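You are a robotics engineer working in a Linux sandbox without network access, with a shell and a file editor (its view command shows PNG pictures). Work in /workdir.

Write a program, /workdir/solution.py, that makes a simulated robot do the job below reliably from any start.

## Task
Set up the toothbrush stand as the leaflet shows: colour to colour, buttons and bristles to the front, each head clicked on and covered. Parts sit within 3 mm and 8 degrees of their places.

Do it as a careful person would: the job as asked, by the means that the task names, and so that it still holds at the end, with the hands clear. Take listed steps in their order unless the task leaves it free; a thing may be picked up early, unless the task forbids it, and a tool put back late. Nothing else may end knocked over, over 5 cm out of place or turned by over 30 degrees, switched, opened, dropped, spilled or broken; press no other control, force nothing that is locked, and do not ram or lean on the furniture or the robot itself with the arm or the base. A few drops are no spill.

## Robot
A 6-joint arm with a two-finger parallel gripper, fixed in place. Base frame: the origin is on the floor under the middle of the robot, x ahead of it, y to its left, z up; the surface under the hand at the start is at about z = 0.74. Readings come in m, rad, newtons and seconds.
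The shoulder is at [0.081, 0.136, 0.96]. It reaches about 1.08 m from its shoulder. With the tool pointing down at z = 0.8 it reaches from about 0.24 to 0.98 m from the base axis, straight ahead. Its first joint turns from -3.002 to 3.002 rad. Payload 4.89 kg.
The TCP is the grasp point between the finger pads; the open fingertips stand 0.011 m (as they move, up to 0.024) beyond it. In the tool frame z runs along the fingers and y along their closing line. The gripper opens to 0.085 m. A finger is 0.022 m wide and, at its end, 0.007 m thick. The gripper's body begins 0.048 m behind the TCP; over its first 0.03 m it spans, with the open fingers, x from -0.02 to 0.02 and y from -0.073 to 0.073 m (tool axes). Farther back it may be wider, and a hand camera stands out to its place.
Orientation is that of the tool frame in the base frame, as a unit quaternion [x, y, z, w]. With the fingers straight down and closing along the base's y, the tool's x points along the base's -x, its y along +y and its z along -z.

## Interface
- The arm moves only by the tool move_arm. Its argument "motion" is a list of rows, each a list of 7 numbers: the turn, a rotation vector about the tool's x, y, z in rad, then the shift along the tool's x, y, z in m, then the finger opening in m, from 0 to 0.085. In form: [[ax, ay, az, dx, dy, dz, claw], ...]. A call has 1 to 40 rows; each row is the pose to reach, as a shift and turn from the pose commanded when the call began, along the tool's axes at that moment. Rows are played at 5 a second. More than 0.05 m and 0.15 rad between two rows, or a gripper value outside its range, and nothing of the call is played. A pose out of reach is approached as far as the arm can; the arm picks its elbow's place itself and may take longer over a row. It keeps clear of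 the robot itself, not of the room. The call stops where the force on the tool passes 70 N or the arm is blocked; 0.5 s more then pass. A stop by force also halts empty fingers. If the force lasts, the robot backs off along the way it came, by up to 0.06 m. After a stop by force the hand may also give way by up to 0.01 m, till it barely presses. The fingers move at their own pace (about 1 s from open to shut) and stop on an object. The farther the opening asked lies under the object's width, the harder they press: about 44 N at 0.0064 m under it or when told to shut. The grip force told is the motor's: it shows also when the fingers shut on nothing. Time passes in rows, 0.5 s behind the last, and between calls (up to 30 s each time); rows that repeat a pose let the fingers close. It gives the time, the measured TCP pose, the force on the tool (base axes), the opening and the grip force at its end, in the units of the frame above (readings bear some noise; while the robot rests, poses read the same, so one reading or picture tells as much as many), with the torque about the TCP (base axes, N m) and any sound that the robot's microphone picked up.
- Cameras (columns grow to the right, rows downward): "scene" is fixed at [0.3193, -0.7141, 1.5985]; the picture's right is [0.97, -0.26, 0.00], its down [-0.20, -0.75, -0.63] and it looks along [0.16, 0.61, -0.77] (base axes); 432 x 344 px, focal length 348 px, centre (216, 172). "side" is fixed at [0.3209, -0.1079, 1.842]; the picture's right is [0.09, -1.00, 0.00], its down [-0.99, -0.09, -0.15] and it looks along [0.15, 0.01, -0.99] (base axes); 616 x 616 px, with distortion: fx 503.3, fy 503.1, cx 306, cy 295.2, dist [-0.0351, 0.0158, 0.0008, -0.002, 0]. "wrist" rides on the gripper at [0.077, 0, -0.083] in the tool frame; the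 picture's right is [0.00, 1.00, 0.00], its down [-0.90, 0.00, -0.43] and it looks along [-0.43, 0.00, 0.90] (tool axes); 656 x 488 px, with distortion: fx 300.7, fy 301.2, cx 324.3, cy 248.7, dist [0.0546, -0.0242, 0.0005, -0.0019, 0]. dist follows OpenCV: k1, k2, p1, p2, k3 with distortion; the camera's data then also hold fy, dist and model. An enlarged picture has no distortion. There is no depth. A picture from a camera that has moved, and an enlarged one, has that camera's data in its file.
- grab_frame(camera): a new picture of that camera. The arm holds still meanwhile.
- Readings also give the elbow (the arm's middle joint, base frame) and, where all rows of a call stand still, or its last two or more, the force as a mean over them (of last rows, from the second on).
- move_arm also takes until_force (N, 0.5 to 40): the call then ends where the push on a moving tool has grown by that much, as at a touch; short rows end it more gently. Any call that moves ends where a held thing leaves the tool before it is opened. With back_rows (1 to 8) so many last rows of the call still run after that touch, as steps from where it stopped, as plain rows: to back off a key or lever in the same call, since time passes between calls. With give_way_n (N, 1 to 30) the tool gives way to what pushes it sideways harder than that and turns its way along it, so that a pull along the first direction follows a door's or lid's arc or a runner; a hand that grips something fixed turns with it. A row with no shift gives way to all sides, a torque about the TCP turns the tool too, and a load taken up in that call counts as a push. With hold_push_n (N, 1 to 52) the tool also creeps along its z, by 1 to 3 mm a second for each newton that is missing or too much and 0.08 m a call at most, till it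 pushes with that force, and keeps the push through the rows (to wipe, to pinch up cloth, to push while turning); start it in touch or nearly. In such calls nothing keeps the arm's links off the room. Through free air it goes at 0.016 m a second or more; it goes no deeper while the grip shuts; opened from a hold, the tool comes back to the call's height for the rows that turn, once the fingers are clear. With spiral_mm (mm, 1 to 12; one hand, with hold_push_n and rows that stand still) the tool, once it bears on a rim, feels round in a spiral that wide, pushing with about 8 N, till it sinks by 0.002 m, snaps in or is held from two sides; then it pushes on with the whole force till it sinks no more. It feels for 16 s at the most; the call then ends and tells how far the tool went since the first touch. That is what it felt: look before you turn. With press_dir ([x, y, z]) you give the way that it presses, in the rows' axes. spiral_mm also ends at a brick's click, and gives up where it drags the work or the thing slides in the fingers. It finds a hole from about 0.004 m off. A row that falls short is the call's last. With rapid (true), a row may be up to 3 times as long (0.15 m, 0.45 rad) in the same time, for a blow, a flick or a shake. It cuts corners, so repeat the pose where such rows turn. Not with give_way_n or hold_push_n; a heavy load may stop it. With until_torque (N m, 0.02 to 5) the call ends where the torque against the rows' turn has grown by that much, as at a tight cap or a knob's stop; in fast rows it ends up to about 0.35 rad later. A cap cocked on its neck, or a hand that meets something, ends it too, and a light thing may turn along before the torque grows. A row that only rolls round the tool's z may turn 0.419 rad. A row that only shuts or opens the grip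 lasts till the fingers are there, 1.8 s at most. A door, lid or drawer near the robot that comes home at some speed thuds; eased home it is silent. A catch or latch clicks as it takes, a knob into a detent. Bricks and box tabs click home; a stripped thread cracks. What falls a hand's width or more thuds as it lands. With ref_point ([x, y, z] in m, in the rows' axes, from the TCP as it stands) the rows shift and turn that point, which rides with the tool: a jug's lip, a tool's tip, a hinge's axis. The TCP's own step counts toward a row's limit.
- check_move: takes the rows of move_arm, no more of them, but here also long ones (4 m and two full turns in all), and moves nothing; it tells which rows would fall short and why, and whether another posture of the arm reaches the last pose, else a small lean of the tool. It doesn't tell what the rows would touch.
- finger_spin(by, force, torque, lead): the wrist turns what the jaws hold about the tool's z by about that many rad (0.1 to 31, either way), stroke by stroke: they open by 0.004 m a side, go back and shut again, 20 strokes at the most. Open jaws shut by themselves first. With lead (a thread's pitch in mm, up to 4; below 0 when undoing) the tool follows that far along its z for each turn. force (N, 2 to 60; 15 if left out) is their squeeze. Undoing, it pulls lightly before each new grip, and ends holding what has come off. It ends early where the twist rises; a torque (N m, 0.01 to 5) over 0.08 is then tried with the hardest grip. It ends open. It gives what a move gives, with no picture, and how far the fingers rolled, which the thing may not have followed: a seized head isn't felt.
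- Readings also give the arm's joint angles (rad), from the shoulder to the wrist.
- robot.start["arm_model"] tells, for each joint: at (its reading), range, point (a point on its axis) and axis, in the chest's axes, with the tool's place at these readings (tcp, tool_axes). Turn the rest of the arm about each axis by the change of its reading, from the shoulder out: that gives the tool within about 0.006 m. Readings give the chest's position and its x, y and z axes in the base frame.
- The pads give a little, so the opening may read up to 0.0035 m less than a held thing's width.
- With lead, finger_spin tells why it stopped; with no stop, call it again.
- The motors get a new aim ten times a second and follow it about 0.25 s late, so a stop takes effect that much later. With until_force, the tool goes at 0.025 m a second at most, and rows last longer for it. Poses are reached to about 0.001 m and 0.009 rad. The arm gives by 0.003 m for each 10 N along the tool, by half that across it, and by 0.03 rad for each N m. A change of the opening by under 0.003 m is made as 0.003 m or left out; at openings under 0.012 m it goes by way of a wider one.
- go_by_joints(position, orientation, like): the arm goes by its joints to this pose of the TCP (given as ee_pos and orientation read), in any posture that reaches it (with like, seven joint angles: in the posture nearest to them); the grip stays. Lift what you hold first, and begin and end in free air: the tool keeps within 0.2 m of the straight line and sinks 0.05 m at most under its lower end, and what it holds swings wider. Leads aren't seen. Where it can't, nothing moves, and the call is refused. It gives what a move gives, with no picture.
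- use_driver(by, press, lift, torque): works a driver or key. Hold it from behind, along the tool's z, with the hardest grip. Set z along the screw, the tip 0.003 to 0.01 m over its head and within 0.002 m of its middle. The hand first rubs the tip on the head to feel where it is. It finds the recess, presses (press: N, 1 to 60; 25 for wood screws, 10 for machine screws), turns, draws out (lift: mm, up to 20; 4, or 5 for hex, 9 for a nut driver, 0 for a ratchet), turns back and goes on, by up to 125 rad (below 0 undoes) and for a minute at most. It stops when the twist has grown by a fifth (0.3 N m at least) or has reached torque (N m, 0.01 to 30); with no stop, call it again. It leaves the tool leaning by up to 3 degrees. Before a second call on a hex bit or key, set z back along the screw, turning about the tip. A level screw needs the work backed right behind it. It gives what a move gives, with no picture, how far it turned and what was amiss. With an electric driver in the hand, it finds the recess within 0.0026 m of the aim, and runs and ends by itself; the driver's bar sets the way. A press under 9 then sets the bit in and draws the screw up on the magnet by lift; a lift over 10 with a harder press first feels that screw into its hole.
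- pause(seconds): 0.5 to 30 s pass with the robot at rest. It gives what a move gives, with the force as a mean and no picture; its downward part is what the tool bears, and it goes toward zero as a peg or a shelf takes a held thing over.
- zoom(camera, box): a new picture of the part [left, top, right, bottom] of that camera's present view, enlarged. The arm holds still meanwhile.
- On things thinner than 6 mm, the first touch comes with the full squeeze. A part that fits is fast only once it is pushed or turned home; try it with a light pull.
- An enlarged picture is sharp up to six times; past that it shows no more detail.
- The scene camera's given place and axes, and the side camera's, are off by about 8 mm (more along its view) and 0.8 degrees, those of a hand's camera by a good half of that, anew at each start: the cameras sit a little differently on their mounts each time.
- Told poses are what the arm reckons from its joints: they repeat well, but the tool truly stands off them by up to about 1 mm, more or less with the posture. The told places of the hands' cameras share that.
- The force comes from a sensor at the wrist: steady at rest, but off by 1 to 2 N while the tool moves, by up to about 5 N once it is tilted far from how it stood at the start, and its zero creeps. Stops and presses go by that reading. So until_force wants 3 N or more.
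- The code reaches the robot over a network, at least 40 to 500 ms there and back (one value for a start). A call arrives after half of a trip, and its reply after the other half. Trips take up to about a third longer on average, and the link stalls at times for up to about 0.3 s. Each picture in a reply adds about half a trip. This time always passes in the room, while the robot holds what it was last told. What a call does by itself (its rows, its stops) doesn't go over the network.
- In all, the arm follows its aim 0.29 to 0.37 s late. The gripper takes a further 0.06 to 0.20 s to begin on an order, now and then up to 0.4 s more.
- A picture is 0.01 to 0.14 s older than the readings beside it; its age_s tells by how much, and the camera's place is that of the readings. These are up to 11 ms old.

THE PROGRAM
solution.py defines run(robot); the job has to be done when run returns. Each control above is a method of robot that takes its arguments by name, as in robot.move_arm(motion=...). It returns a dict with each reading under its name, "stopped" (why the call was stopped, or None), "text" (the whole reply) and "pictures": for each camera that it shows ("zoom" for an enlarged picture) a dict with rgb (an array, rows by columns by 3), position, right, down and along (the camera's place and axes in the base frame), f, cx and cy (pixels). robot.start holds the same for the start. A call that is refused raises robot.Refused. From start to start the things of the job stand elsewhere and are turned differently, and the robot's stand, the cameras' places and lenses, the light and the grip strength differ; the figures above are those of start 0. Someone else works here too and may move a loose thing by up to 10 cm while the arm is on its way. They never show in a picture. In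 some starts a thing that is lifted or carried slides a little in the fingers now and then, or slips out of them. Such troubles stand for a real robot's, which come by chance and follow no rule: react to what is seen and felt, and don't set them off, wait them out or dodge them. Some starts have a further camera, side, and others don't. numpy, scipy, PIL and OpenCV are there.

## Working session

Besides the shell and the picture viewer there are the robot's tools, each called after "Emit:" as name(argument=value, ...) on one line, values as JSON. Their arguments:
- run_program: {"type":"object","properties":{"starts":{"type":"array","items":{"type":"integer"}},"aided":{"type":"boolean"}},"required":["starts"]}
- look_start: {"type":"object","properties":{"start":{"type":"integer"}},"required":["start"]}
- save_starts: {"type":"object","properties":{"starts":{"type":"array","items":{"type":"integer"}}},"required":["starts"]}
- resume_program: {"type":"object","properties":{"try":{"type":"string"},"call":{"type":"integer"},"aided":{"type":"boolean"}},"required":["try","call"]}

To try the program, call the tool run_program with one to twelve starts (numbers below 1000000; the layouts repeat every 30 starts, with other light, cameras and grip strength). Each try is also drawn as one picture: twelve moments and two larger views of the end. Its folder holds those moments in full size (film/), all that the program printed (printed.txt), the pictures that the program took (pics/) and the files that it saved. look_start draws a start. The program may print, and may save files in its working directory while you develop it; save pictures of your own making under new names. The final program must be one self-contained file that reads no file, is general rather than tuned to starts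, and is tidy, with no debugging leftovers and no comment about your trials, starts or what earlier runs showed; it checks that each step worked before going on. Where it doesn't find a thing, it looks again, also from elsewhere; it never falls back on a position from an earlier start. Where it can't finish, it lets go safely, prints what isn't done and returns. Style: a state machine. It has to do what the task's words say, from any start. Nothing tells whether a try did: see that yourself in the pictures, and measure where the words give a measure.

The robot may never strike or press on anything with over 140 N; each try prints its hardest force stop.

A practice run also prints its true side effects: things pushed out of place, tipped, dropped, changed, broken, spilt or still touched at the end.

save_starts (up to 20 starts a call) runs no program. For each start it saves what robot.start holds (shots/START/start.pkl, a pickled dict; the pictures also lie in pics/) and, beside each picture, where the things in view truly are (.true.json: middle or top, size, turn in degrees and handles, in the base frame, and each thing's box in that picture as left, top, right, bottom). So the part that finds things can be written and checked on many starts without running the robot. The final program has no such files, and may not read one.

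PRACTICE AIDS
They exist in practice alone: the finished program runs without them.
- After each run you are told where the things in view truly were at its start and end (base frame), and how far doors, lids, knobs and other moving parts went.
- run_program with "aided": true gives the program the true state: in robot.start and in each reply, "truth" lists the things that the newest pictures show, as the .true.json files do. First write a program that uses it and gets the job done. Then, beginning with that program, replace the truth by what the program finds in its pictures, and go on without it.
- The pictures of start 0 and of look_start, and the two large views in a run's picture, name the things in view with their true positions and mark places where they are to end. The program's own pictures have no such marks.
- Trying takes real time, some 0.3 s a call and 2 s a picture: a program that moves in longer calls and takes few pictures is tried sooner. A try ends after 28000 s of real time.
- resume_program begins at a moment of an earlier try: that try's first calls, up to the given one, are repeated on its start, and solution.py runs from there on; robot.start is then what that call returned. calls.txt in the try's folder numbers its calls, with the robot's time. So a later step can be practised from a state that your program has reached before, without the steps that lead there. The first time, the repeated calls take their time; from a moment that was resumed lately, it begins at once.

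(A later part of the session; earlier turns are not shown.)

```bash
cd /workdir && cat dev/p1_*.py dev/p2_*.py
```

```text
"""Sets up the toothbrush stand: cups, floss pot and tube, handles, heads, covers.

The wrist camera finds the parts by colour and shape, is calibrated on the stand, and
measures each part on the table, in the fingers and in its place. Job is the state machine.
Lengths are in metres and angles in radians. A part's frame has its origin in the middle of
its foot, z along its axis and its front (button, bristles) towards -y; so has the stand's.
"""
from dataclasses import dataclass, field
from enum import Enum, auto
from functools import cached_property, lru_cache
from itertools import product

import cv2
import numpy as np
from scipy.ndimage import map_coordinates, maximum_filter, minimum_filter, uniform_filter1d
from scipy.optimize import least_squares
from scipy.spatial.transform import Rotation

UP, FRONT = np.array([0.0, 0.0, 1.0]), np.array([0.0, -1.0, 0.0])
rad = np.radians


# ------------------------------------------------------------------ poses

def wrap(angle, period=2 * np.pi):
    return (angle + period / 2) % period - period / 2


def rotation(vector):
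    return Rotation.from_rotvec(vector).as_matrix()


def turn_of(matrix):
    return Rotation.from_matrix(matrix).as_rotvec()


def about_z(angle):
    c, s = np.cos(angle), np.sin(angle)
    return np.array([[c, -s, 0], [s, c, 0], [0, 0, 1.0]])


def heading(vector):
    return float(np.arctan2(vector[1], vector[0]))


def unit(vector):
    return vector / (np.linalg.norm(vector, axis=-1, keepdims=True) + 1e-12)


def apart(a, b):
    """The level distance between points."""
    return np.linalg.norm(np.asarray(a)[..., :2] - np.asarray(b)[..., :2], axis=-1)


class Pose:
    """A frame: place t and axes R. pose(points) maps out of it, pose @ other chains frames."""

    def __init__(self, t, R=None):
        self.t = np.array(t, float)
        self.R = np.eye(3) if R is None else np.array(R, float)

    def __call__(self, points):
        return np.asarray(points) @ self.R.T + self.t

    def __matmul__(self, other):
        return Pose(self(other.t), self.R @ other.R)

    def inverse(self):
        return Pose(-self.t @ self.R, self.R.T)

    def shifted(self, offset):
        return Pose(self.t + offset, self.R)

    def at_height(self, z):
        return Pose([self.t[0], self.t[1], z], self.R)

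    def spun(self, angle):
        """Turned about its own z."""
        return Pose(self.t, self.R @ about_z(angle))

    def swung(self, angle, pivot):
        """Turned about the plumb line through pivot."""
        return Pose(pivot + about_z(angle) @ (self.t - pivot), about_z(angle) @ self.R)

    def towards(self, other, share):
        return Pose(self.t + share * (other.t - self.t), self.R @ rotation(share * turn_of(self.R.T @ other.R)))

    @property
    def yaw(self):
        return heading(self.R[:, 0])

    @property
    def lean(self):
        return float(np.arccos(np.clip(self.R[2, 2], -1, 1)))


def upright(x, y, z, yaw=0.0):
    return Pose([x, y, z], about_z(yaw))


# ------------------------------------------------------------------ the things

COLOURS = ("red", "yellow", "green", "blue")
LABELS = COLOURS + ("teal", "purple", "orange", "white", "wood")
WHITE, WOOD = LABELS.index("white"), LABELS.index("wood")

TABLE_Z = 0.74
STAND_HALF = np.array([0.125, 0.065])
STAND_TOP, STAND_FLOOR = 0.028, 0.008
RING_X = dict(zip(COLOURS, (-0.084, -0.028, 0.028, 0.084)))
RING_Y, RING_RADIUS, RING_INNER, BACK_Y = -0.037, 0.022, 0.0165, 0.030
RACK_TOP = 0.010
HANDLE_TOP, SHAFT_TOP, HEAD_TOP = 0.135, 0.157, 0.072
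COVER_SEAT = 0.0415
COVER_BACK = 0.0012  # a head's top edge lies behind its axis, and a cover hangs level only over that edge
LEAFLET_WIDTH, LEAFLET_LENGTH, LEAFLET_SLOPE = 0.42, 0.297, rad(60)


def ring(z, rx, ry=None, count=48):
    a = np.linspace(0, 2 * np.pi, count, endpoint=False)
    return np.c_[rx * np.cos(a), (rx if ry is None else ry) * np.sin(a), np.full(count, z)]


class Shape:
    """A part as a stack of sections (z, half width, half depth, colour up to the next one).

    skin: coloured points on the surface; hulls: convex pieces as (points, z range whose outline
    is a true edge); circles: further edges (z, radius, seen all round from above 1, below -1, never 0);
    details: small hulls that only give edges, with the side they show from, if they sit on one.
    """

    def __init__(self, sections, hulls, circles=(), spacing=0.006, details=()):
        self.sections = np.array([s[:3] for s in sections])
        self.height, self.radius = self.sections[-1, 0], self.sections[:, 1].max()
        self.points = np.vstack([ring(*s, 16) for s in self.sections] + [hull for hull, _, _ in details])
        self.length = self.points[:, 2].max()
        self.hulls = [(np.vstack([ring(*s) for s in self.sections[a:b + 1]]), span) for a, b, span in hulls]
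        self.circles, self.details = circles, details
        points, normals, labels = [], [], []
        for low, high in zip(sections, sections[1:]):
            if low[3] is None:
                continue
            levels = max(1, round((high[0] - low[0]) / spacing))
            for k in (np.arange(levels) + 0.5) / levels:
                z, rx, ry = np.array(low[:3]) * (1 - k) + np.array(high[:3]) * k
                points.append(ring(z, rx, ry, 16))
                normals.append(unit(ring(0, ry, rx, 16)))
                labels += [LABELS.index(low[3])] * 16
        z, rx, ry, colour = sections[-1]
        if colour:
            for k, count in ((0.3, 8), (0.75, 16)):
                points.append(ring(z, rx * k, ry * k, count))
                normals.append(np.tile(UP, (count, 1)))
                labels += [LABELS.index(colour)] * count
        self.skin, self.normals, self.labels = np.vstack(points), np.vstack(normals), np.array(labels)
        self.colour = next((l for l in labels if l != WHITE), WHITE)
        self.middle = np.array([0, 0, self.height / 2])
        on_side = min(rad(np.arange(80, 100, 0.5)), key=lambda lean: self.resting(0, 0, 0, lean)(0.8 * self.middle)[2])
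        self.leans = (0.0, on_side, np.pi) if self.height < 4 * self.radius else (0.0, on_side)

    def resting(self, x, y, support, lean=0.0, yaw=0.0):
        """The pose with its middle over x, y in which it rests on a top of that height."""
        return self.set_on(about_z(yaw) @ rotation([lean, 0, 0]), x, y, support)

    def set_on(self, axes, x, y, support):
        middle = axes @ self.middle
        return Pose([x - middle[0], y - middle[1], support - (self.points @ axes[2]).min()], axes)


def round_shape(profile, *rest):
    return Shape([(z, r, r, c) for z, r, c in profile], *rest)


def box(x, y, z):
    return np.array(list(product(x, y, z)), float)


def handle_shape(c):
    shaft = np.vstack([ring(HANDLE_TOP, .0024), ring(SHAFT_TOP - .0008, .0024)])
    return round_shape([(0, .0134, None), (.001, .014, c), (.045, .014, c), (.060, .014, c), (.096, .014, c),
                        (.1245, .0127, c), (HANDLE_TOP, .009, c)], [(0, 2, (0, .044)), (2, 6, (.061, 1))],
                       [(HANDLE_TOP, .009, 1), (0, .0134, -1)], 0.009, [(shaft, (.138, 1), None)])


def head_shape(c):
    neck = np.vstack([ring(.023, .0056), ring(.034, .0037)])
    plate = box((-.0053, .0053), (.0018, .0062), (.049, .071))
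    return Shape([(0, .0075, .0075, c), (.006, .0075, .0075, c), (.013, .0071, .0071, c), (.023, .0056, .0056, "white"),
                  (.034, .0037, .0037, "white"), (.050, .0032, .0032, None), (.0501, .0052, .0066, "white"),
                  (HEAD_TOP, .0052, .0066, None)], [(0, 3, (0, .0225))], [(.023, .0056, 0), (0, .0075, -1)], 0.005,
                 [(neck, (.025, .033), None), (plate, (.054, 1), FRONT)])


CUP = round_shape([(0, .0234, None), (.001, .0239, "teal"), (.022, .024, "teal"), (.078, .0279, "teal")],
                  [(0, 2, (0, .021)), (2, 3, (.023, 1))], [(.078, .0279, 1), (.078, .0259, 1), (0, .0234, -1)], 0.011)
FLOSS = round_shape([(0, .0174, None), (.001, .0178, "white"), (.0216, .018, "orange"), (.033, .018, None),
                     (.037, .018, "orange"), (.046, .018, None), (.048, .016, "orange")], [(0, 6, (0, 1))],
                    [(.0216, .018, 0), (.048, .016, 1), (0, .0174, -1)])
TUBE = Shape([(0, .0158, .0158, "green"), (.020, .0158, .0158, None), (.026, .0158, .0158, "white"),
              (.060, .018, .0131, "white"), (.075, .01925, .01, "white"), (.090, .0205, .0069, "white"),
              (.105, .02175, .0037, "white"), (.120, .023, .0006, None)],
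             [(0, 1, (0, .019)), (2, 3, (.027, .059)), (3, 4, (.0605, .0745)), (4, 5, (.0755, .0895)),
              (5, 6, (.0905, .1045)), (6, 7, (.1055, 1))], [(.0255, .0158, 0)], 0.006)
COVER = round_shape([(0, .0124, "purple"), (.0308, .0124, None), (.0328, .0104, "purple")], [(0, 2, (0, 1))],
                    [(.0308, .0124, 0), (.0328, .0104, 1), (0, .0124, -1), (0, .0108, -1)])
BUCKET = round_shape([(0, .05, "green"), (.12, .068, "green")], [(0, 1, (0, 1))], (), 0.02)


@dataclass(eq=False)
class Part:
    """One of the things to fit, and what is known of it. doubtful: it may rest otherwise than it seemed."""
    kind: str
    shape: Shape
    colour: str = ""
    pose: Pose = None
    yaw_known: bool = False
    doubtful: bool = False
    slot: "Slot" = None

    @property
    def name(self):
        return f"{self.colour} {self.kind}".strip()

    @property
    def period(self):
        """The turn about its axis after which it looks the same; 0 for a round part."""
        return {"handle": 2 * np.pi, "head": 2 * np.pi, "tube": np.pi}.get(self.kind, 0)

    @property
    def fallen(self):
        return self.pose.lean > rad(30)

    @property
    def middle(self):
        return self.pose(self.shape.middle)

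    @property
    def support(self):
        """The height of what it rests on."""
        return self.pose(self.shape.points)[:, 2].min()


@dataclass(eq=False)
class Slot:
    """A place of the leaflet: offset is the part's foot from that of the stand, or of the base's part.

    seated: the part was felt to go home.
    """
    name: str
    kind: str
    colour: str
    offset: tuple
    base: "Slot" = None
    part: Part = None
    tries: int = 0
    seated: bool = False
    done: bool = False

    @property
    def depth(self):
        """How far the part sinks from where it first can touch."""
        return {"head": SHAFT_TOP - HANDLE_TOP, "cover": HEAD_TOP - COVER_SEAT}.get(self.kind, STAND_TOP - STAND_FLOOR)

    def rests_on(self, other):
        return self.base is not None and (self.base is other or self.base.rests_on(other))


def make_parts():
    parts = [Part("handle", handle_shape(c), c) for c in COLOURS]
    parts += [Part("cup", CUP), Part("cup", CUP), Part("tube", TUBE), Part("floss", FLOSS)]
    return parts + [Part("cover", COVER) for _ in COLOURS] + [Part("head", head_shape(c), c) for c in COLOURS]


def make_slots():
    """The places in the leaflet's order."""
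    back = [Slot(name, name.split()[-1], "", (x, BACK_Y, STAND_FLOOR))
            for name, x in (("left cup", -0.088), ("right cup", 0.088), ("floss", 0.025), ("tube", -0.025))]
    handles = [Slot(f"{c} handle", "handle", c, (RING_X[c], RING_Y, STAND_FLOOR)) for c in COLOURS]
    heads = [Slot(f"{s.colour} head", "head", s.colour, (0, 0, HANDLE_TOP), s) for s in handles]
    covers = [Slot(f"cover on the {s.name}", "cover", "", (0, COVER_BACK, COVER_SEAT), s) for s in heads]
    return back + handles + heads + covers


# ------------------------------------------------------------------ the hand's shape

def fingertip(opening):
    """How far the fingertips stand beyond the TCP."""
    return 0.024 - 0.0572 + np.sqrt(0.0572 ** 2 - (opening / 2 - 0.006) ** 2)


def finger_blocks(opening):
    """Fingers, links and palm as convex blocks between rectangles (x0, x1, y0, y1, z), tool frame."""
    h, e = opening / 2, fingertip(opening)
    blocks = [[(-.02, .02, -.03, .03, -.048), (-.025, .025, -.04, .04, -.08)]]
    for s in (-1, 1):
        blocks.append([(-.011, .011, s * h, s * (h + .008), e), (-.011, .011, s * h, s * (h + .014), e - .012)])
        blocks.append([(-.011, .011, s * h, s * (h + .014), e - .012), (-.011, .011, s * h, s * (h + .015), e - .038)])
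        blocks.append([(-.015, .015, s * h, s * (h + .031), e - .038), (-.02, .02, s * .008, s * max(.063, h + .031), -.056)])
        blocks.append([(-.02, .02, s * .008, s * max(.063, h + .031), -.056), (-.02, .02, s * .008, s * .07, -.08)])
    return blocks


def block_points(block, spacing):
    low, high = np.array(block)
    counts = [2 + int(abs(d) / spacing) for d in (high[1] - high[0], high[3] - high[2], high[4] - low[4])]
    u, v, w = (g.ravel() for g in np.meshgrid(*[np.linspace(0, 1, n) for n in counts]))
    r = low + np.outer(w, high - low)
    return np.c_[r[:, 0] + u * (r[:, 1] - r[:, 0]), r[:, 2] + v * (r[:, 3] - r[:, 2]), r[:, 4]]


@lru_cache
def hand_points(opening):
    """Points that fill the fingers, the body, the camera and the box behind it."""
    rear = [[(.056, .106, -.022, .022, -.071), (.03, .106, -.022, .022, -.12)],
            [(-.06, -.02, -.022, .022, -.076), (-.06, -.02, -.022, .022, -.12)]]
    points = [block_points(b, 0.011) for b in finger_blocks(opening) + rear]
    return np.vstack(points + [ring(z, 0.04, count=20) for z in np.arange(-0.09, -0.21, -0.02)])


# ------------------------------------------------------------------ pictures

# Hue range (degrees, in log chromaticity about white) and least saturation of each colour.
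HUES = {"red": (-29, 8, .34), "yellow": (-101, -71, .34), "green": (-156, -104, .22), "blue": (92, 152, .2),
        "teal": (160, 202, .3), "purple": (22, 84, .1)}
WOOD_CHROMA, STAND_CHROMA = np.array([0.27, -0.27]), np.array([0.05, -0.03])


def ramp(x, middle, width):
    return np.clip((x - middle) / width + 0.5, 0, 1)


def chroma(rgb):
    log = np.log(np.asarray(rgb, np.float32) + 6)
    return log[..., 0] - log[..., 1], log[..., 2] - log[..., 1]


def camera_axes(picture):
    return Rotation.from_matrix(np.array([picture[k] for k in ("right", "down", "along")]).T).as_matrix()


class Rig:
    """The wrist camera: its told mount on the tool, the correction to that, and its white point."""

    def __init__(self, start):
        tool = Pose(start["ee_pos"], Rotation.from_quat(start["orientation"]).as_matrix())
        picture = start["pictures"]["wrist"]
        self.told = tool.inverse() @ Pose(picture["position"], camera_axes(picture))
        self.correction = np.zeros(6)
        self.white = np.zeros(2)
        self.f, self.centre = picture["f"], np.array([picture["cx"], picture["cy"]])
        self.size = np.array(picture["rgb"].shape[1::-1])

    def mount(self, correction=None):
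        c = self.correction if correction is None else correction
        return self.told @ Pose(c[:3], rotation(c[3:]))


class View:
    """A wrist picture with the tool's pose. layers holds one map for each label and, last, one
    that is 1 where the hand doesn't hide the room."""
< truncated lines 361-633 >
...queezed by that share along across."""
    def edges(pose, view):
        points, normals = model(pose, view)
        return points - give * np.outer(points @ across, across), normals
    return edges


def curve_normals(view, pose, points, tangents):
    return unit(view.project(pose(points + tangents * 1e-4)) - view.project(pose(points)))[:, ::-1] * [1, -1]


def stand_edges(pose, view):
    """The outer edges of the four rings and the rim of the top."""
    circle = ring(STAND_TOP, RING_RADIUS, count=40)
    points = [circle + [x, RING_Y, 0] for x in RING_X.values()]
    tangents = [np.cross(UP, unit(circle * [1, 1, 0]))] * 4
    for along, count in ((0, 40), (1, 20)):
        for side in (-1, 1):
            p = np.full((count, 3), STAND_TOP)
            p[:, along] = np.linspace(-0.96, 0.96, count) * STAND_HALF[along]
            p[:, 1 - along] = side * STAND_HALF[1 - along]
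            points.append(p)
            tangents.append(np.tile(np.eye(3)[along], (count, 1)))
    points = np.vstack(points)
    return points, curve_normals(view, pose, points, np.vstack(tangents))


def nudged(pose, step, pivot, axes):
    """The pose shifted by step[:3] and turned by step[3:] about pivot, along those axes."""
    R = rotation(axes @ step[3:])
    return Pose(pivot + R @ (pose.t - pivot) + axes @ step[:3], R @ pose.R)


def fit_edges(model, pose, views, freedom, masks=None, reaches=(0.001, 0.0006), pivot=None, axes=np.eye(3)):
    """Moves pose till the model's edges lie on those of the pictures.

    freedom tells how far each of the three shifts and turns is expected to be off; 0 holds it.
    """
    freedom = np.asarray(freedom, float)
    loose = freedom > 0
    pivot = pose.t if pivot is None else pivot
    x, found, errors, total = np.zeros(loose.sum()), [], np.zeros(0), 0

    def moved(values):
        step = np.zeros(6)
        step[loose] = values * freedom[loose]
        return nudged(pose, step, pivot, axes)

    def misfit(values):
        at = moved(values)
        return np.concatenate([((v.project(at(p)) - uv) * n).sum(1) / tolerance for v, p, uv, n, tolerance in found])

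    def cost(values):
        e = misfit(values)
        return np.r_[np.sign(e) * np.sqrt(np.log1p(e * e)), 2 * values]

    for reach in reaches:
        at, found, total = moved(x), [], 0
        for index, view in enumerate(views):
            points, normals = model(at, view)
            scale, uv = view.scale(at.t), view.project(at(points))
            pixels = max(1.5, reach * scale)
            free = view.layers[..., -1] if masks is None else masks[index]
            clear = np.all([view.lookup(uv + normals * k * (pixels + 1), free) > 0 for k in (-1, 0, 1)], 0)
            if not clear.any():
                continue
            points, normals, uv = points[clear], normals[clear], uv[clear]
            offset, strength = view.edges(uv, normals, pixels)
            good = strength > 3.5
            tolerance = max(0.35, reach * scale / 4) * np.sqrt(1 + 8 / strength[good])
            found.append((view, points[good], (uv + normals * offset[:, None])[good], normals[good], tolerance))
            total += len(points)
        if sum(len(f[1]) for f in found) < 12:
            return Fit(pose, 0.0, 0)
        if loose.any():
            x = least_squares(cost, x, max_nfev=25).x
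        errors = misfit(x)
    count = int((abs(errors) < 1.5).sum())
    return Fit(moved(x), count / total, count, found)


def edge_support(model, pose, view, shifts, mask):
    """The share of the model's edge points that lie on an edge of the picture, at pose plus each shift."""
    points, normals = model(pose, view)
    uv = view.project(pose(points) + shifts[:, None])
    slopes, weight = view.lookup(uv, view.slopes), view.lookup(uv, mask)
    across = slopes[..., :3] * normals[:, :1] + slopes[..., 3:] * normals[:, 1:]
    along = slopes[..., :3] * normals[:, 1:] - slopes[..., 3:] * normals[:, :1]
    strength = np.maximum(np.linalg.norm(across, axis=-1) - np.linalg.norm(along, axis=-1), 0)
    return (strength / (strength + 2.5) * weight).sum(1) / (weight.sum(1) + 0.15 * len(points) + 1)


def best_pose(model, shape, poses, view, shifts, mask):
    """The one among those poses, plus one of the shifts, whose edges and colours fit best."""
    results = []
    for pose in poses:
        scores = edge_support(model, pose, view, shifts, mask)
        top = np.argsort(-scores)[:12]
        scores = scores[top] + 0.25 * match(shape, pose, [view], shifts[top], [mask])
        results.append((scores.max(), pose.shifted(shifts[top[scores.argmax()]])))
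    return max(results, key=lambda r: r[0])[1]


def fit_held(part, pose, give, view):
    """Fits the part in the fingers, which was at pose and may since have slid down or swung between the pads."""
    tool, mask = view.tool, view.layers[..., -1]
    across, axis = tool.R[:, 1], pose.R[:, 2]
    axes = np.c_[unit(np.cross(across, axis)), across, axis]
    model = flattened(part_edges(part.shape, part.yaw_known), across @ pose.R, give)
    slides = np.outer(np.arange(-0.030, 0.0081, 0.001), axis)
    slides = (slides[:, None] + grid(0.0006, 0.0006, axes.T[:2])).reshape(-1, 3)
    swings = [nudged(pose, np.r_[0, 0, 0, 0, a, 0], tool.t, axes) for a in np.arange(-0.2, 0.2, 0.0012 / part.shape.length)]
    starts = [pose] + [best_pose(model, part.shape, poses, view, slides, mask) for poses in ([pose], swings)]
    fits = [fit_edges(model, start, [view], [.0006, .0004, .0015, .006, .012, 0], [mask], (.0015, .001, .0006), tool.t, axes)
            for start in starts]
    dbg('   held', part.name, *['| foot %s turn %s share %.2f %d' % (((f.pose.t - pose.t) @ axes * 1000).round(1), np.degrees(turn_of(f.pose.R @ pose.R.T) @ axes).round(1)[:2], f.share, f.count) for f in fits])
    fit = fits[np.argmax([f.share for f in fits] - np.array([0, 0.02, 0.08]))]
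    fit.colour = float(match(part.shape, fit.pose, [view], strict=False)[0])
    return fit


def calibrate(rig, stand, views, masks):
    """Fits the camera's mount and the stand's pose to views of the stand from several sides.

    Returns the stand's pose and the mean misfit in metres; None if too few views show it.
    """
    found = []
    for view, mask in zip(views, masks):
        pose, _ = slide_stand(stand, [view], 0.024, [mask])
        fit = fit_edges(stand_edges, pose, [view], [.01, .01, .01, .02, .02, .03], [mask], (.004, .002, .001, .0006))
        if fit.share > 0.55 and fit.count > 80:
            _, points, uv, normals, tolerance = fit.edges[0]
            good = abs(((view.project(fit.pose(points)) - uv) * normals).sum(1)) < 2 * tolerance
            found.append((view, points[good], uv[good], normals[good]))
    if len(found) < 4:
        return None

    def misfit(x):
        pose, mount = upright(*x[:4]), rig.mount(x[4:])
        return np.concatenate([((v.project(pose(p), v.tool @ mount) - uv) * n).sum(1) / v.scale(pose.t)
                               for v, p, uv, n in found])

    x = least_squares(lambda x: np.r_[misfit(x) / 0.0005, x[4:] / 0.01],
                      np.r_[stand.t, stand.yaw, rig.correction], loss="soft_l1", x_scale=1e-3).x
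    rig.correction = x[4:]
    return upright(*x[:4]), float(abs(misfit(x)).mean())


# ------------------------------------------------------------------ finding things

def stand_match(pose, views, shifts=((0, 0, 0),), masks=None):
    """How well the four coloured rings show at pose plus each shift: up to 1."""
    shifts = np.asarray(shifts, float)[:, None]
    hits, seen = np.zeros((2, len(shifts)))
    for index, view in enumerate(views):
        free = view.layers[..., -1] if masks is None else masks[index]
        for label, x in enumerate(RING_X.values()):
            on, off = (view.project(pose(ring(STAND_TOP, r, count=16) + [x, RING_Y, 0]) + shifts)
                       for r in ((RING_RADIUS + RING_INNER) / 2, RING_RADIUS + 0.0035))
            weight = view.lookup(on, free)
            hits += (np.maximum(view.lookup(on)[..., label] - view.lookup(off)[..., label], 0) * weight).sum(1)
            seen += weight.sum(1)
    return hits / (seen + 4)


def slide_stand(pose, views, reach, masks=None):
    for extent, step in ((reach, 0.002), (0.002, 0.001)):
        shifts = grid(extent, step)
        for _ in range(2):
            scores = stand_match(pose, views, shifts, masks)
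            pose = pose.shifted(best_shift(scores, shifts))
            turned = [Pose(pose.t, about_z(a) @ pose.R) for a in np.linspace(-1, 1, 9) * step * 25]
            pose = turned[np.argmax([stand_match(p, views, masks=masks)[0] - 1e-4 * abs(k - 4) for k, p in enumerate(turned)])]
    return pose, float(stand_match(pose, views, masks=masks)[0])


def find_stand(plan):
    """The stand's pose from its four rings, or None."""
    radius = np.hypot(*np.meshgrid(*[np.arange(-8, 9) * plan.STEP] * 2))
    on, off = abs(radius - 0.019) < 0.005, (radius < 0.009) | (abs(radius - 0.030) < 0.003)
    kernel = (on / on.sum() - 0.7 * off / off.sum()).astype(np.float32)
    rings = [np.sqrt(np.maximum(cv2.filter2D(plan.level(STAND_TOP)[..., k], -1, kernel), 0)) for k in range(4)]
    guesses = []
    for yaw in rad(np.arange(0, 360, 3)):
        image = 0
        for layer, x in zip(rings, RING_X.values()):
            dx, dy, _ = about_z(yaw) @ [x, RING_Y, 0] / plan.STEP
            image = image + cv2.warpAffine(layer, np.float32([[1, 0, -dx], [0, 1, -dy]]), layer.shape[::-1])
        guesses.append((image.max(), *plan.xy.reshape(-1, 2)[image.argmax()], yaw))
    score, x, y, yaw = max(guesses)
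    return slide_stand(upright(x, y, plan.table, yaw), plan.views, 0.004)[0] if score > 0.9 else None


def leaflet_points(across, along):
    u, v = (g.ravel() for g in np.meshgrid(across, along))
    return np.c_[u * LEAFLET_WIDTH / 2, np.outer(v * LEAFLET_LENGTH, [np.cos(LEAFLET_SLOPE), np.sin(LEAFLET_SLOPE)])]


def find_leaflet(plan):
    """The pose of the middle of the leaflet's lower edge: a leaning white sheet before wood."""
    inside = np.vstack([leaflet_points(np.linspace(-.96, .96, 7), [.02, .08]), leaflet_points([-.96, .96], [.25, .45, .65, .85]),
                        leaflet_points([-.5, 0, .5], [.45, .9])])
    outside = np.vstack([leaflet_points([-1.07, 1.07], [.05, .25, .45, .65, .85]),
                         leaflet_points(np.linspace(-.96, .96, 7), [0]) - [0, 0.015, 0]])

    def search(pose, reach, step, turns):
        shifts, results = grid(reach, step), []
        for turn in turns:
            at, shares = Pose(pose.t, about_z(turn) @ pose.R), []
            for points in (inside, outside):
                total = sum(v.lookup(v.project(at(points) + shifts[:, None]), sheet).sum(1) for v, sheet in zip(plan.views, sheets))
                shares.append(total[:, 0] / (total[:, 1] + 8))
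            score = shares[0] - shares[1]
            results.append((score.max(), at.shifted(shifts[score.argmax()])))
        return max(results, key=lambda r: r[0])

    sheets = [v.layers[..., [WHITE, -1]] for v in plan.views]
    _, pose = search(upright(0.82, 0, plan.table, -np.pi / 2), 0.33, 0.022, rad(np.arange(-48, 49, 8)))
    score, pose = search(pose, 0.03, 0.006, rad(np.arange(-8, 9, 2)))
    return pose if score > 0.3 else None


def button_yaw(part, pose, views, masks=None):
    """The handle's yaw from the white plate on its front: (yaw, how clearly it shows)."""
    angles = rad(np.arange(360.0))
    out = np.c_[np.cos(angles), np.sin(angles), 0 * angles]
    points = pose(out * 0.0146 + np.outer(np.linspace(0.056, 0.080, 8), UP)[:, None])
    plate, seen = np.zeros((2, 360))
    for index, view in enumerate(views):
        free = view.layers[..., -1] if masks is None else masks[index]
        sight = pose.inverse()(view.camera.t) - out * 0.0146
        square = np.maximum((unit(sight * [1, 1, 0]) * out).sum(1) - 0.25, 0) * np.hypot(*unit(sight - [0, 0, 0.065]).T[:2])
        uv = view.project(points)
        a, b = chroma(view.colours(uv))
        body = view.lookup(uv)[..., part.shape.colour]
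        sat = np.hypot(a - view.rig.white[0], b - view.rig.white[1])
        weight = view.lookup(uv, free) * square * view.scale(pose.t) / 1000
        typical = np.percentile(sat[(body > 0.5) & (weight > 0)], 60) if ((body > 0.5) & (weight > 0)).sum() > 20 else 1.0
        plate += (ramp(-sat, -min(0.5 * typical, 0.45), 0.2) * weight).sum(0)
        seen += weight.sum(0)
    between = abs(wrap(angles[:, None] - angles))
    on, off = ramp(-between, -rad(24), rad(8)), ramp(-abs(between - rad(37)), -rad(10), rad(4))
    score = on @ plate / (on @ seen + 10) - off @ plate / (off @ seen + 1)
    best = score.argmax()
    weight = np.maximum(score - score[best] + 0.1, 0) * (between[best] < 0.5)
    return pose.yaw + heading(weight @ out) + np.pi / 2, float(score[best])


def tuft_yaw(part, pose, views, masks):
    """The head's yaw from the coloured tuft amid its bristles: (yaw, how clearly it shows)."""
    angles = rad(np.arange(360.0))
    out = np.c_[np.cos(angles), np.sin(angles), 0 * angles]
    points = pose(out * 0.0066 + np.outer(np.linspace(0.056, 0.066, 11), UP)[:, None])
    score = np.zeros(360)
    for view, free in zip(views, masks):
        uv = view.project(points)
        seen = (view.lookup(uv)[..., part.shape.colour] * view.lookup(uv, free)).mean(0)
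        score = np.maximum(score, seen * (out @ unit(pose.inverse()(view.camera.t) * [1, 1, 0]) > 0.5))
    score = uniform_filter1d(score, 13, mode="wrap")
    weight = np.maximum(score - score.max() / 2, 0) * (abs(wrap(angles - angles[score.argmax()])) < 0.5)
    return pose.yaw + heading(weight @ out) + np.pi / 2, float(score.max())


def white_point(stand, views):
    """The white point, from the stand's top where it isn't overexposed, or None."""
    points = stand(np.array([[x, y, STAND_TOP] for x in np.linspace(-0.115, 0.115, 30) for y in (-0.008, -0.004, 0)]))
    colours = np.vstack([v.colours(v.project(points))[v.lookup(v.project(points))[:, -1] > 0] for v in views])
    colours = colours[(colours.max(1) < 245) & (colours.max(1) > 90)]
    return np.median(chroma(colours), 1) - STAND_CHROMA if len(colours) > 60 else None


def wood_white_point(views):
    """A first white point, from the colour of the table."""
    points = grid(0.15, 0.01) * [1, 2.5, 1] + [0.65, -0.1, TABLE_Z]
    colours = np.vstack([v.colours(v.project(points))[v.lookup(v.project(points))[:, -1] > 0] for v in views])
    return np.median(chroma(colours), 1) - WOOD_CHROMA


def on_wood(point, radius, views, masks):
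    """The share of wood round a place on the table: low where the table has ended."""
    points = point + ring(0, radius + 0.012, count=24)
    wood, seen = 0, 1
    for view, free in zip(views, masks):
        uv = view.project(points)
        values, weight = view.lookup(uv), view.lookup(uv, free)
        wood += (values[:, WOOD] * weight).sum()
        seen += (weight * (1 - np.clip(values[:, :WHITE].sum(1), 0, 1))).sum()
    return wood / seen
```

```bash
cd /workdir && sed -n 40,320p dev/p2_vision.py
```

```text
class View:
    """A wrist picture with the tool's pose. layers holds one map for each label and, last, one
    that is 1 where the hand doesn't hide the room."""

    def __init__(self, picture, position, opening, rig):
        self.tool = Pose(position, camera_axes(picture) @ rig.told.R.T)
        self.rig, self.opening = rig, opening
        self.f = np.array([picture["f"], picture.get("fy", picture["f"])])
        self.centre = np.array([picture["cx"], picture["cy"]]) - 0.5
        self.dist = picture.get("dist", np.zeros(5))
        self.image = cv2.GaussianBlur(np.asarray(picture["rgb"], np.float32), (0, 0), 0.8)
        self.size = np.array(self.image.shape[1::-1])
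        self.refresh()

    def refresh(self):
        """Takes over the rig's present calibration."""
        self.camera = self.tool @ self.rig.mount()
        gain = np.exp([-self.rig.white[0], 0, -self.rig.white[1]])
        a, b = chroma(np.minimum(self.image * (gain / gain.min()), 255))
        hue, sat = np.degrees(np.arctan2(b, a)), np.hypot(a, b)
        lit = ramp(self.image.max(2), 22, 14)

        def within(low, high):
            return ramp((high - low) / 2 - abs(wrap(hue - (high + low) / 2, 360)), 0, 8) * lit

        maps = [within(low, high) * ramp(sat, least, least * 0.5) for low, high, least in HUES.values()]
        brown = within(-72, -30)
        samples = sat[(brown > 0.5) & (sat > 0.16)]
        wood = np.clip(np.percentile(samples, 40), 0.25, 0.55) if samples.size > 5000 else 0.38
        orange, pale = ramp(sat, 1.6 * wood, 0.5 * wood), ramp(-sat, -0.6 * wood, 0.35 * wood)
        maps += [brown * orange, pale * ramp(self.image.max(2), 55, 30), brown * (1 - orange) * (1 - pale)]
        free = np.ones(sat.shape, np.float32)
        for block in finger_blocks(self.opening):
            self.paint(free, self.tool(block_points(block, 1.0)), 0)
        self.layers = np.dstack([m * free for m in maps] + [free]).astype(np.float32)

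    @cached_property
    def slopes(self):
        """The change of the three colours to the right, then downward, with dark parts brought up."""
        smooth = cv2.GaussianBlur(self.image, (0, 0), 1.6)
        level = np.sqrt(smooth.mean(2, keepdims=True) / 120 + 0.1)
        return (np.dstack(np.gradient(smooth, axis=(1, 0))) / level).astype(np.float32)

    def project(self, points, camera=None):
        camera = camera or self.camera
        q = (np.asarray(points) - camera.t) @ camera.R
        depth = np.maximum(q[..., 2], 0.005)
        x, y = q[..., 0] / depth, q[..., 1] / depth
        k1, k2, p1, p2, _ = self.dist
        r2 = np.minimum(x * x + y * y, 2.5)
        g = 1 + k1 * r2 + k2 * r2 * r2
        xd, yd = np.clip(x, -2, 2), np.clip(y, -2, 2)
        return np.stack([x * g + 2 * p1 * xd * yd + p2 * (r2 + 2 * xd * xd),
                         y * g + 2 * p2 * xd * yd + p1 * (r2 + 2 * yd * yd)], -1) * self.f + self.centre

    def scale(self, point):
        """Pixels for each metre at that point."""
        return self.f[0] / max((point - self.camera.t) @ self.camera.R[:, 2], 0.02)

    def paint(self, image, points, value):
        hull = cv2.convexHull(np.clip(self.project(points), -2e4, 2e4).round().astype(np.int32))
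        cv2.fillConvexPoly(image, hull, value)

    def hidden_by(self, solids):
        """1 where none of those convex point sets nor the hand is seen."""
        free = self.layers[..., -1].copy()
        for points in solids:
            self.paint(free, points, 0)
        return free

    def lookup(self, uv, image=None):
        """The nearest pixels of layers, or of that image; 0 outside the picture."""
        image = self.layers if image is None else image
        ij = np.rint(uv).astype(int)
        inside = ((ij >= 0) & (ij < self.size)).all(-1)
        ij = np.clip(ij, 0, self.size - 1)
        values = image[ij[..., 1], ij[..., 0]]
        return values * (inside if image.ndim == 2 else inside[..., None])

    def colours(self, uv):
        flat = uv.reshape(-1, 2).T[::-1]
        return np.stack([map_coordinates(self.image[..., k], flat, order=1, mode="nearest")
                         for k in range(3)], -1).reshape(uv.shape[:-1] + (3,))

    def edges(self, uv, normals, reach):
        """The clearest edge within reach pixels along each normal: its offset and its strength."""
        steps = np.arange(-reach - 1.5, reach + 1.51, 0.5)
        profile = self.colours(uv[:, None] + normals[:, None] * steps[:, None])
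        level = np.sqrt(profile.mean((1, 2)) / 120 + 0.1)[:, None]
        slope = np.linalg.norm(profile[:, 2:] - profile[:, :-2], axis=2) / level
        steps = steps[1:-1]
        peaks = (slope[:, 1:-1] >= slope[:, :-2]) & (slope[:, 1:-1] > slope[:, 2:])
        k = (peaks * slope[:, 1:-1] * np.exp(-0.6 * (steps[1:-1] / reach) ** 2)).argmax(1) + 1
        i = np.arange(len(k))
        a, b, c = slope[i, k - 1], slope[i, k], slope[i, k + 1]
        return steps[k] + 0.25 * (a - c) / np.minimum(a - 2 * b + c, -1e-6), b * peaks[i, k - 1]


def solids_of(part, pose=None):
    """Convex point sets that cover the part."""
    pose, sections = pose or part.pose, part.shape.sections
    return [pose(np.vstack([ring(z, a + 0.001, b + 0.001, 16) for z, a, b in pair]))
            for pair in zip(sections, sections[1:])]


# ------------------------------------------------------------------ matching colours

def outline(hulls, pose, view, spacing):
    """Points on the hulls' silhouettes (in the part's frame) and their outward normals in the picture."""
    points, normals = [], []
    for hull, (low, high) in hulls:
        uv = view.project(pose(hull))
        order = cv2.convexHull(uv.astype(np.float32), returnPoints=False).ravel()
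        order = np.append(order, order[0])
        length = np.r_[0, np.cumsum(np.linalg.norm(np.diff(uv[order], axis=0), axis=1))]
        at = np.arange(0, length[-1], max(spacing * view.scale(pose(hull.mean(0))), 1.5))
        k = np.clip(np.searchsorted(length, at, "right") - 1, 0, len(order) - 2)
        share = ((at - length[k]) / np.maximum(length[k + 1] - length[k], 1e-9))[:, None]
        p = hull[order[k]] * (1 - share) + hull[order[k + 1]] * share
        n = unit(uv[order[k + 1]] - uv[order[k]])[:, ::-1] * [1, -1]
        n *= np.sign(((uv[order[k]] - uv.mean(0)) * n).sum(1))[:, None]
        keep = (p[:, 2] >= low - 1e-6) & (p[:, 2] <= high)
        points.append(p[keep])
        normals.append(n[keep])
    return np.vstack(points), np.vstack(normals)


def facing(shape, pose, view):
    """How squarely the camera looks onto each point of the skin: 0 to 1."""
    return np.maximum((unit(view.camera.t - pose(shape.skin)) * (shape.normals @ pose.R.T)).sum(1), 0)


def match(shape, pose, views, shifts=((0, 0, 0),), masks=None, strict=True):
    """How well the pictures' colours fit the part at pose plus each shift: up to 1.

    Its own colours on its skin count for it, and its main colour just outside against it.
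    Other parts' colours may hide it, so they count little. strict: each of its colours has to show.
    """
    shifts = np.asarray(shifts, float)[:, None]
    groups = [shape.labels == label for label in np.unique(shape.labels)]
    hits, seen = np.zeros((2, len(groups), len(shifts)))
    spill, around = np.zeros((2, len(shifts)))
    for index, view in enumerate(views):
        free = view.layers[..., -1] if masks is None else masks[index]
        skin = pose(shape.skin)
        uv = view.project(skin + shifts)
        values, weight = view.lookup(uv), view.lookup(uv, free) * facing(shape, pose, view)
        own = values[:, np.arange(len(skin)), shape.labels]
        other = np.clip(values[..., :WHITE].sum(-1) - values[..., shape.colour], 0, 1)
        for g, group in enumerate(groups):
            hits[g] += (own * weight)[:, group].sum(1) / group.sum()
            seen[g] += (weight * (1 - 0.75 * other))[:, group].sum(1) / group.sum()
        points, normals = outline(shape.hulls, pose, view, 0.006)
        gap = max(2.0, 0.003 * view.scale(pose.t))
        uv = view.project(pose(points) + shifts) + normals * gap
        weight = view.lookup(uv, free)
        spill += (view.lookup(uv)[..., shape.colour] * weight).sum(1)
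        around += weight.sum(1)
    shown = np.prod(hits / (seen + 0.02), 0) ** (1 / len(groups)) if strict else hits.sum(0) / (seen.sum(0) + 0.02)
    return shown - 0.7 * spill / (around + 1)


def grid(reach, step, axes=((1, 0, 0), (0, 1, 0))):
    line = np.arange(-round(reach / step), round(reach / step) + 1) * step
    return np.stack(np.meshgrid(*[line] * len(axes)), -1).reshape(-1, len(axes)) @ np.array(axes, float)


def best_shift(scores, shifts):
    weight = np.maximum(scores - (scores.max() - 0.03), 0)
    return weight @ shifts / weight.sum()


def slide_to_match(shape, pose, views, reach, masks=None):
    """The level shift of pose, up to reach, at which the colours fit best: (pose, score)."""
    for extent, step in ((reach, max(reach / 5, 0.002)), (max(reach / 5, 0.002), max(reach / 15, 0.001))):
        shifts = grid(extent, step)
        scores = match(shape, pose, views, shifts, masks)
        pose = pose.shifted(best_shift(scores, shifts))
    return pose, float(scores.max())


def roughly_match(shape, poses, views, masks):
    """The one of those poses that fits best after a rough shift, far along its axis if it lies: (pose, score)."""
    results = []
    for pose in poses:
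        along, shifts = pose.R[:, 2] * [1, 1, 0], grid(0.008, 0.008)
        if np.linalg.norm(along) > 0.5:
            shifts = np.outer(np.linspace(-0.48, 0.48, 9) * shape.height, along)[:, None] + grid(0.007, 0.007, [np.cross(UP, along)])
        scores = match(shape, pose, views, shifts.reshape(-1, 3), masks)
        results.append((pose.shifted(shifts.reshape(-1, 3)[scores.argmax()]), float(scores.max())))
    return max(results, key=lambda r: r[1])


class Plan:
    """The table as a grid, onto which the views' colour maps are laid at any height."""
    STEP = 0.004

    def __init__(self, views, table, low=(0.15, -0.85), high=(1.15, 0.7)):
        self.views, self.table = views, table
        self.xy = np.stack(np.meshgrid(*[np.arange(a, b, self.STEP) for a, b in zip(low, high)]), -1)
        self.cache = {}

    def level(self, height):
        """Each label's share among the views that see the point at that height."""
        if height not in self.cache:
            points = np.dstack([self.xy, np.full(self.xy.shape[:2], self.table + height)])
            total = sum(view.lookup(view.project(points)) for view in self.views)
            self.cache[height] = (total[..., :-1] / (total[..., -1:] + 0.3)).astype(np.float32)
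        return self.cache[height]

    def blur(self, image, size):
        return cv2.GaussianBlur(image, (0, 0), size / self.STEP)

    def spots(self, shape, pose):
        """Places where the main colour shows as it would on the part in that pose, the clearest first."""
        z = pose(shape.skin[shape.labels == shape.colour] * UP)[:, 2] - self.table
        heights = np.unique(np.round(np.linspace(z.min(), z.max(), 5) / 0.012)) * 0.012
        image = np.mean([self.level(h)[..., shape.colour] for h in heights], 0)
        image = self.blur(image, shape.radius * 0.45) - 0.6 * self.blur(image, shape.radius * 2.5)
        top = (image == maximum_filter(image, 7)) & (image > 0.04) & (self.blur(self.level(0)[..., WOOD], 0.04) > 0.08)
        return self.xy[top][np.argsort(-image[top])]

    def bare(self):
        """Points of the table that have nothing but wood round them."""
        wood = minimum_filter(self.blur(self.level(0)[..., WOOD], 0.012), 25)
        return self.xy[::5, ::5][wood[::5, ::5] > 0.4]


# ------------------------------------------------------------------ fitting edges

@dataclass
class Fit:
    """A fitted pose, with the share and count of the model's edge points that were found there."""
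    pose: Pose
    share: float
    count: int
    edges: list = field(default_factory=list)
    colour: float = 1.0
    mask: np.ndarray = None

    @property
    def good(self):
        return self.share > 0.5 and self.count > 20 and self.colour > 0.05

    @property
    def merit(self):
        return self.share + 0.3 * self.colour


def faces(pose, side, view):
    """How squarely that side of the part is turned to the camera, seen along its axis: -1 to 1."""
    return float(unit(pose.inverse()(view.camera.t) * [1, 1, 0]) @ side)


def part_edges(shape, yaw_known=False, span=(0, 1)):
    """A function that gives the part's visible edge points between those heights, and their normals in a view."""
    def edges(pose, view):
        hulls = shape.hulls + [(hull, z) for hull, z, side in shape.details
                               if side is None or yaw_known and faces(pose, side, view) > 0.6]
        points, normals = ([x] for x in outline(hulls, pose, view, min(0.0015, shape.radius / 8)))
        for z, radius, end in shape.circles:
            p = ring(z, radius, count=int(np.clip(radius * 4000, 32, 80)))
            out = unit(p * [1, 1, 0])
            sight = unit(pose.inverse()(view.camera.t) - p)
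            near = ((out * sight).sum(1) > 0.1 * np.hypot(*sight.T[:2])) & (end >= 0)
            keep = near | (end * sight[:, 2] > 0.1)
            points.append(p[keep])
            normals.append(curve_normals(view, pose, p[keep], np.cross(UP, out[keep])))
        points, normals = np.vstack(points), np.vstack(normals)
        keep = (points[:, 2] >= span[0] - 1e-6) & (points[:, 2] <= span[1])
        return points[keep], normals[keep]
    return edges


def flattened(model, across, give):
    """The model of a part that is squeezed by that share along across."""
    def edges(pose, view):
        points, normals = model(pose, view)
        return points - give * np.outer(points @ across, across), normals
    return edges
```

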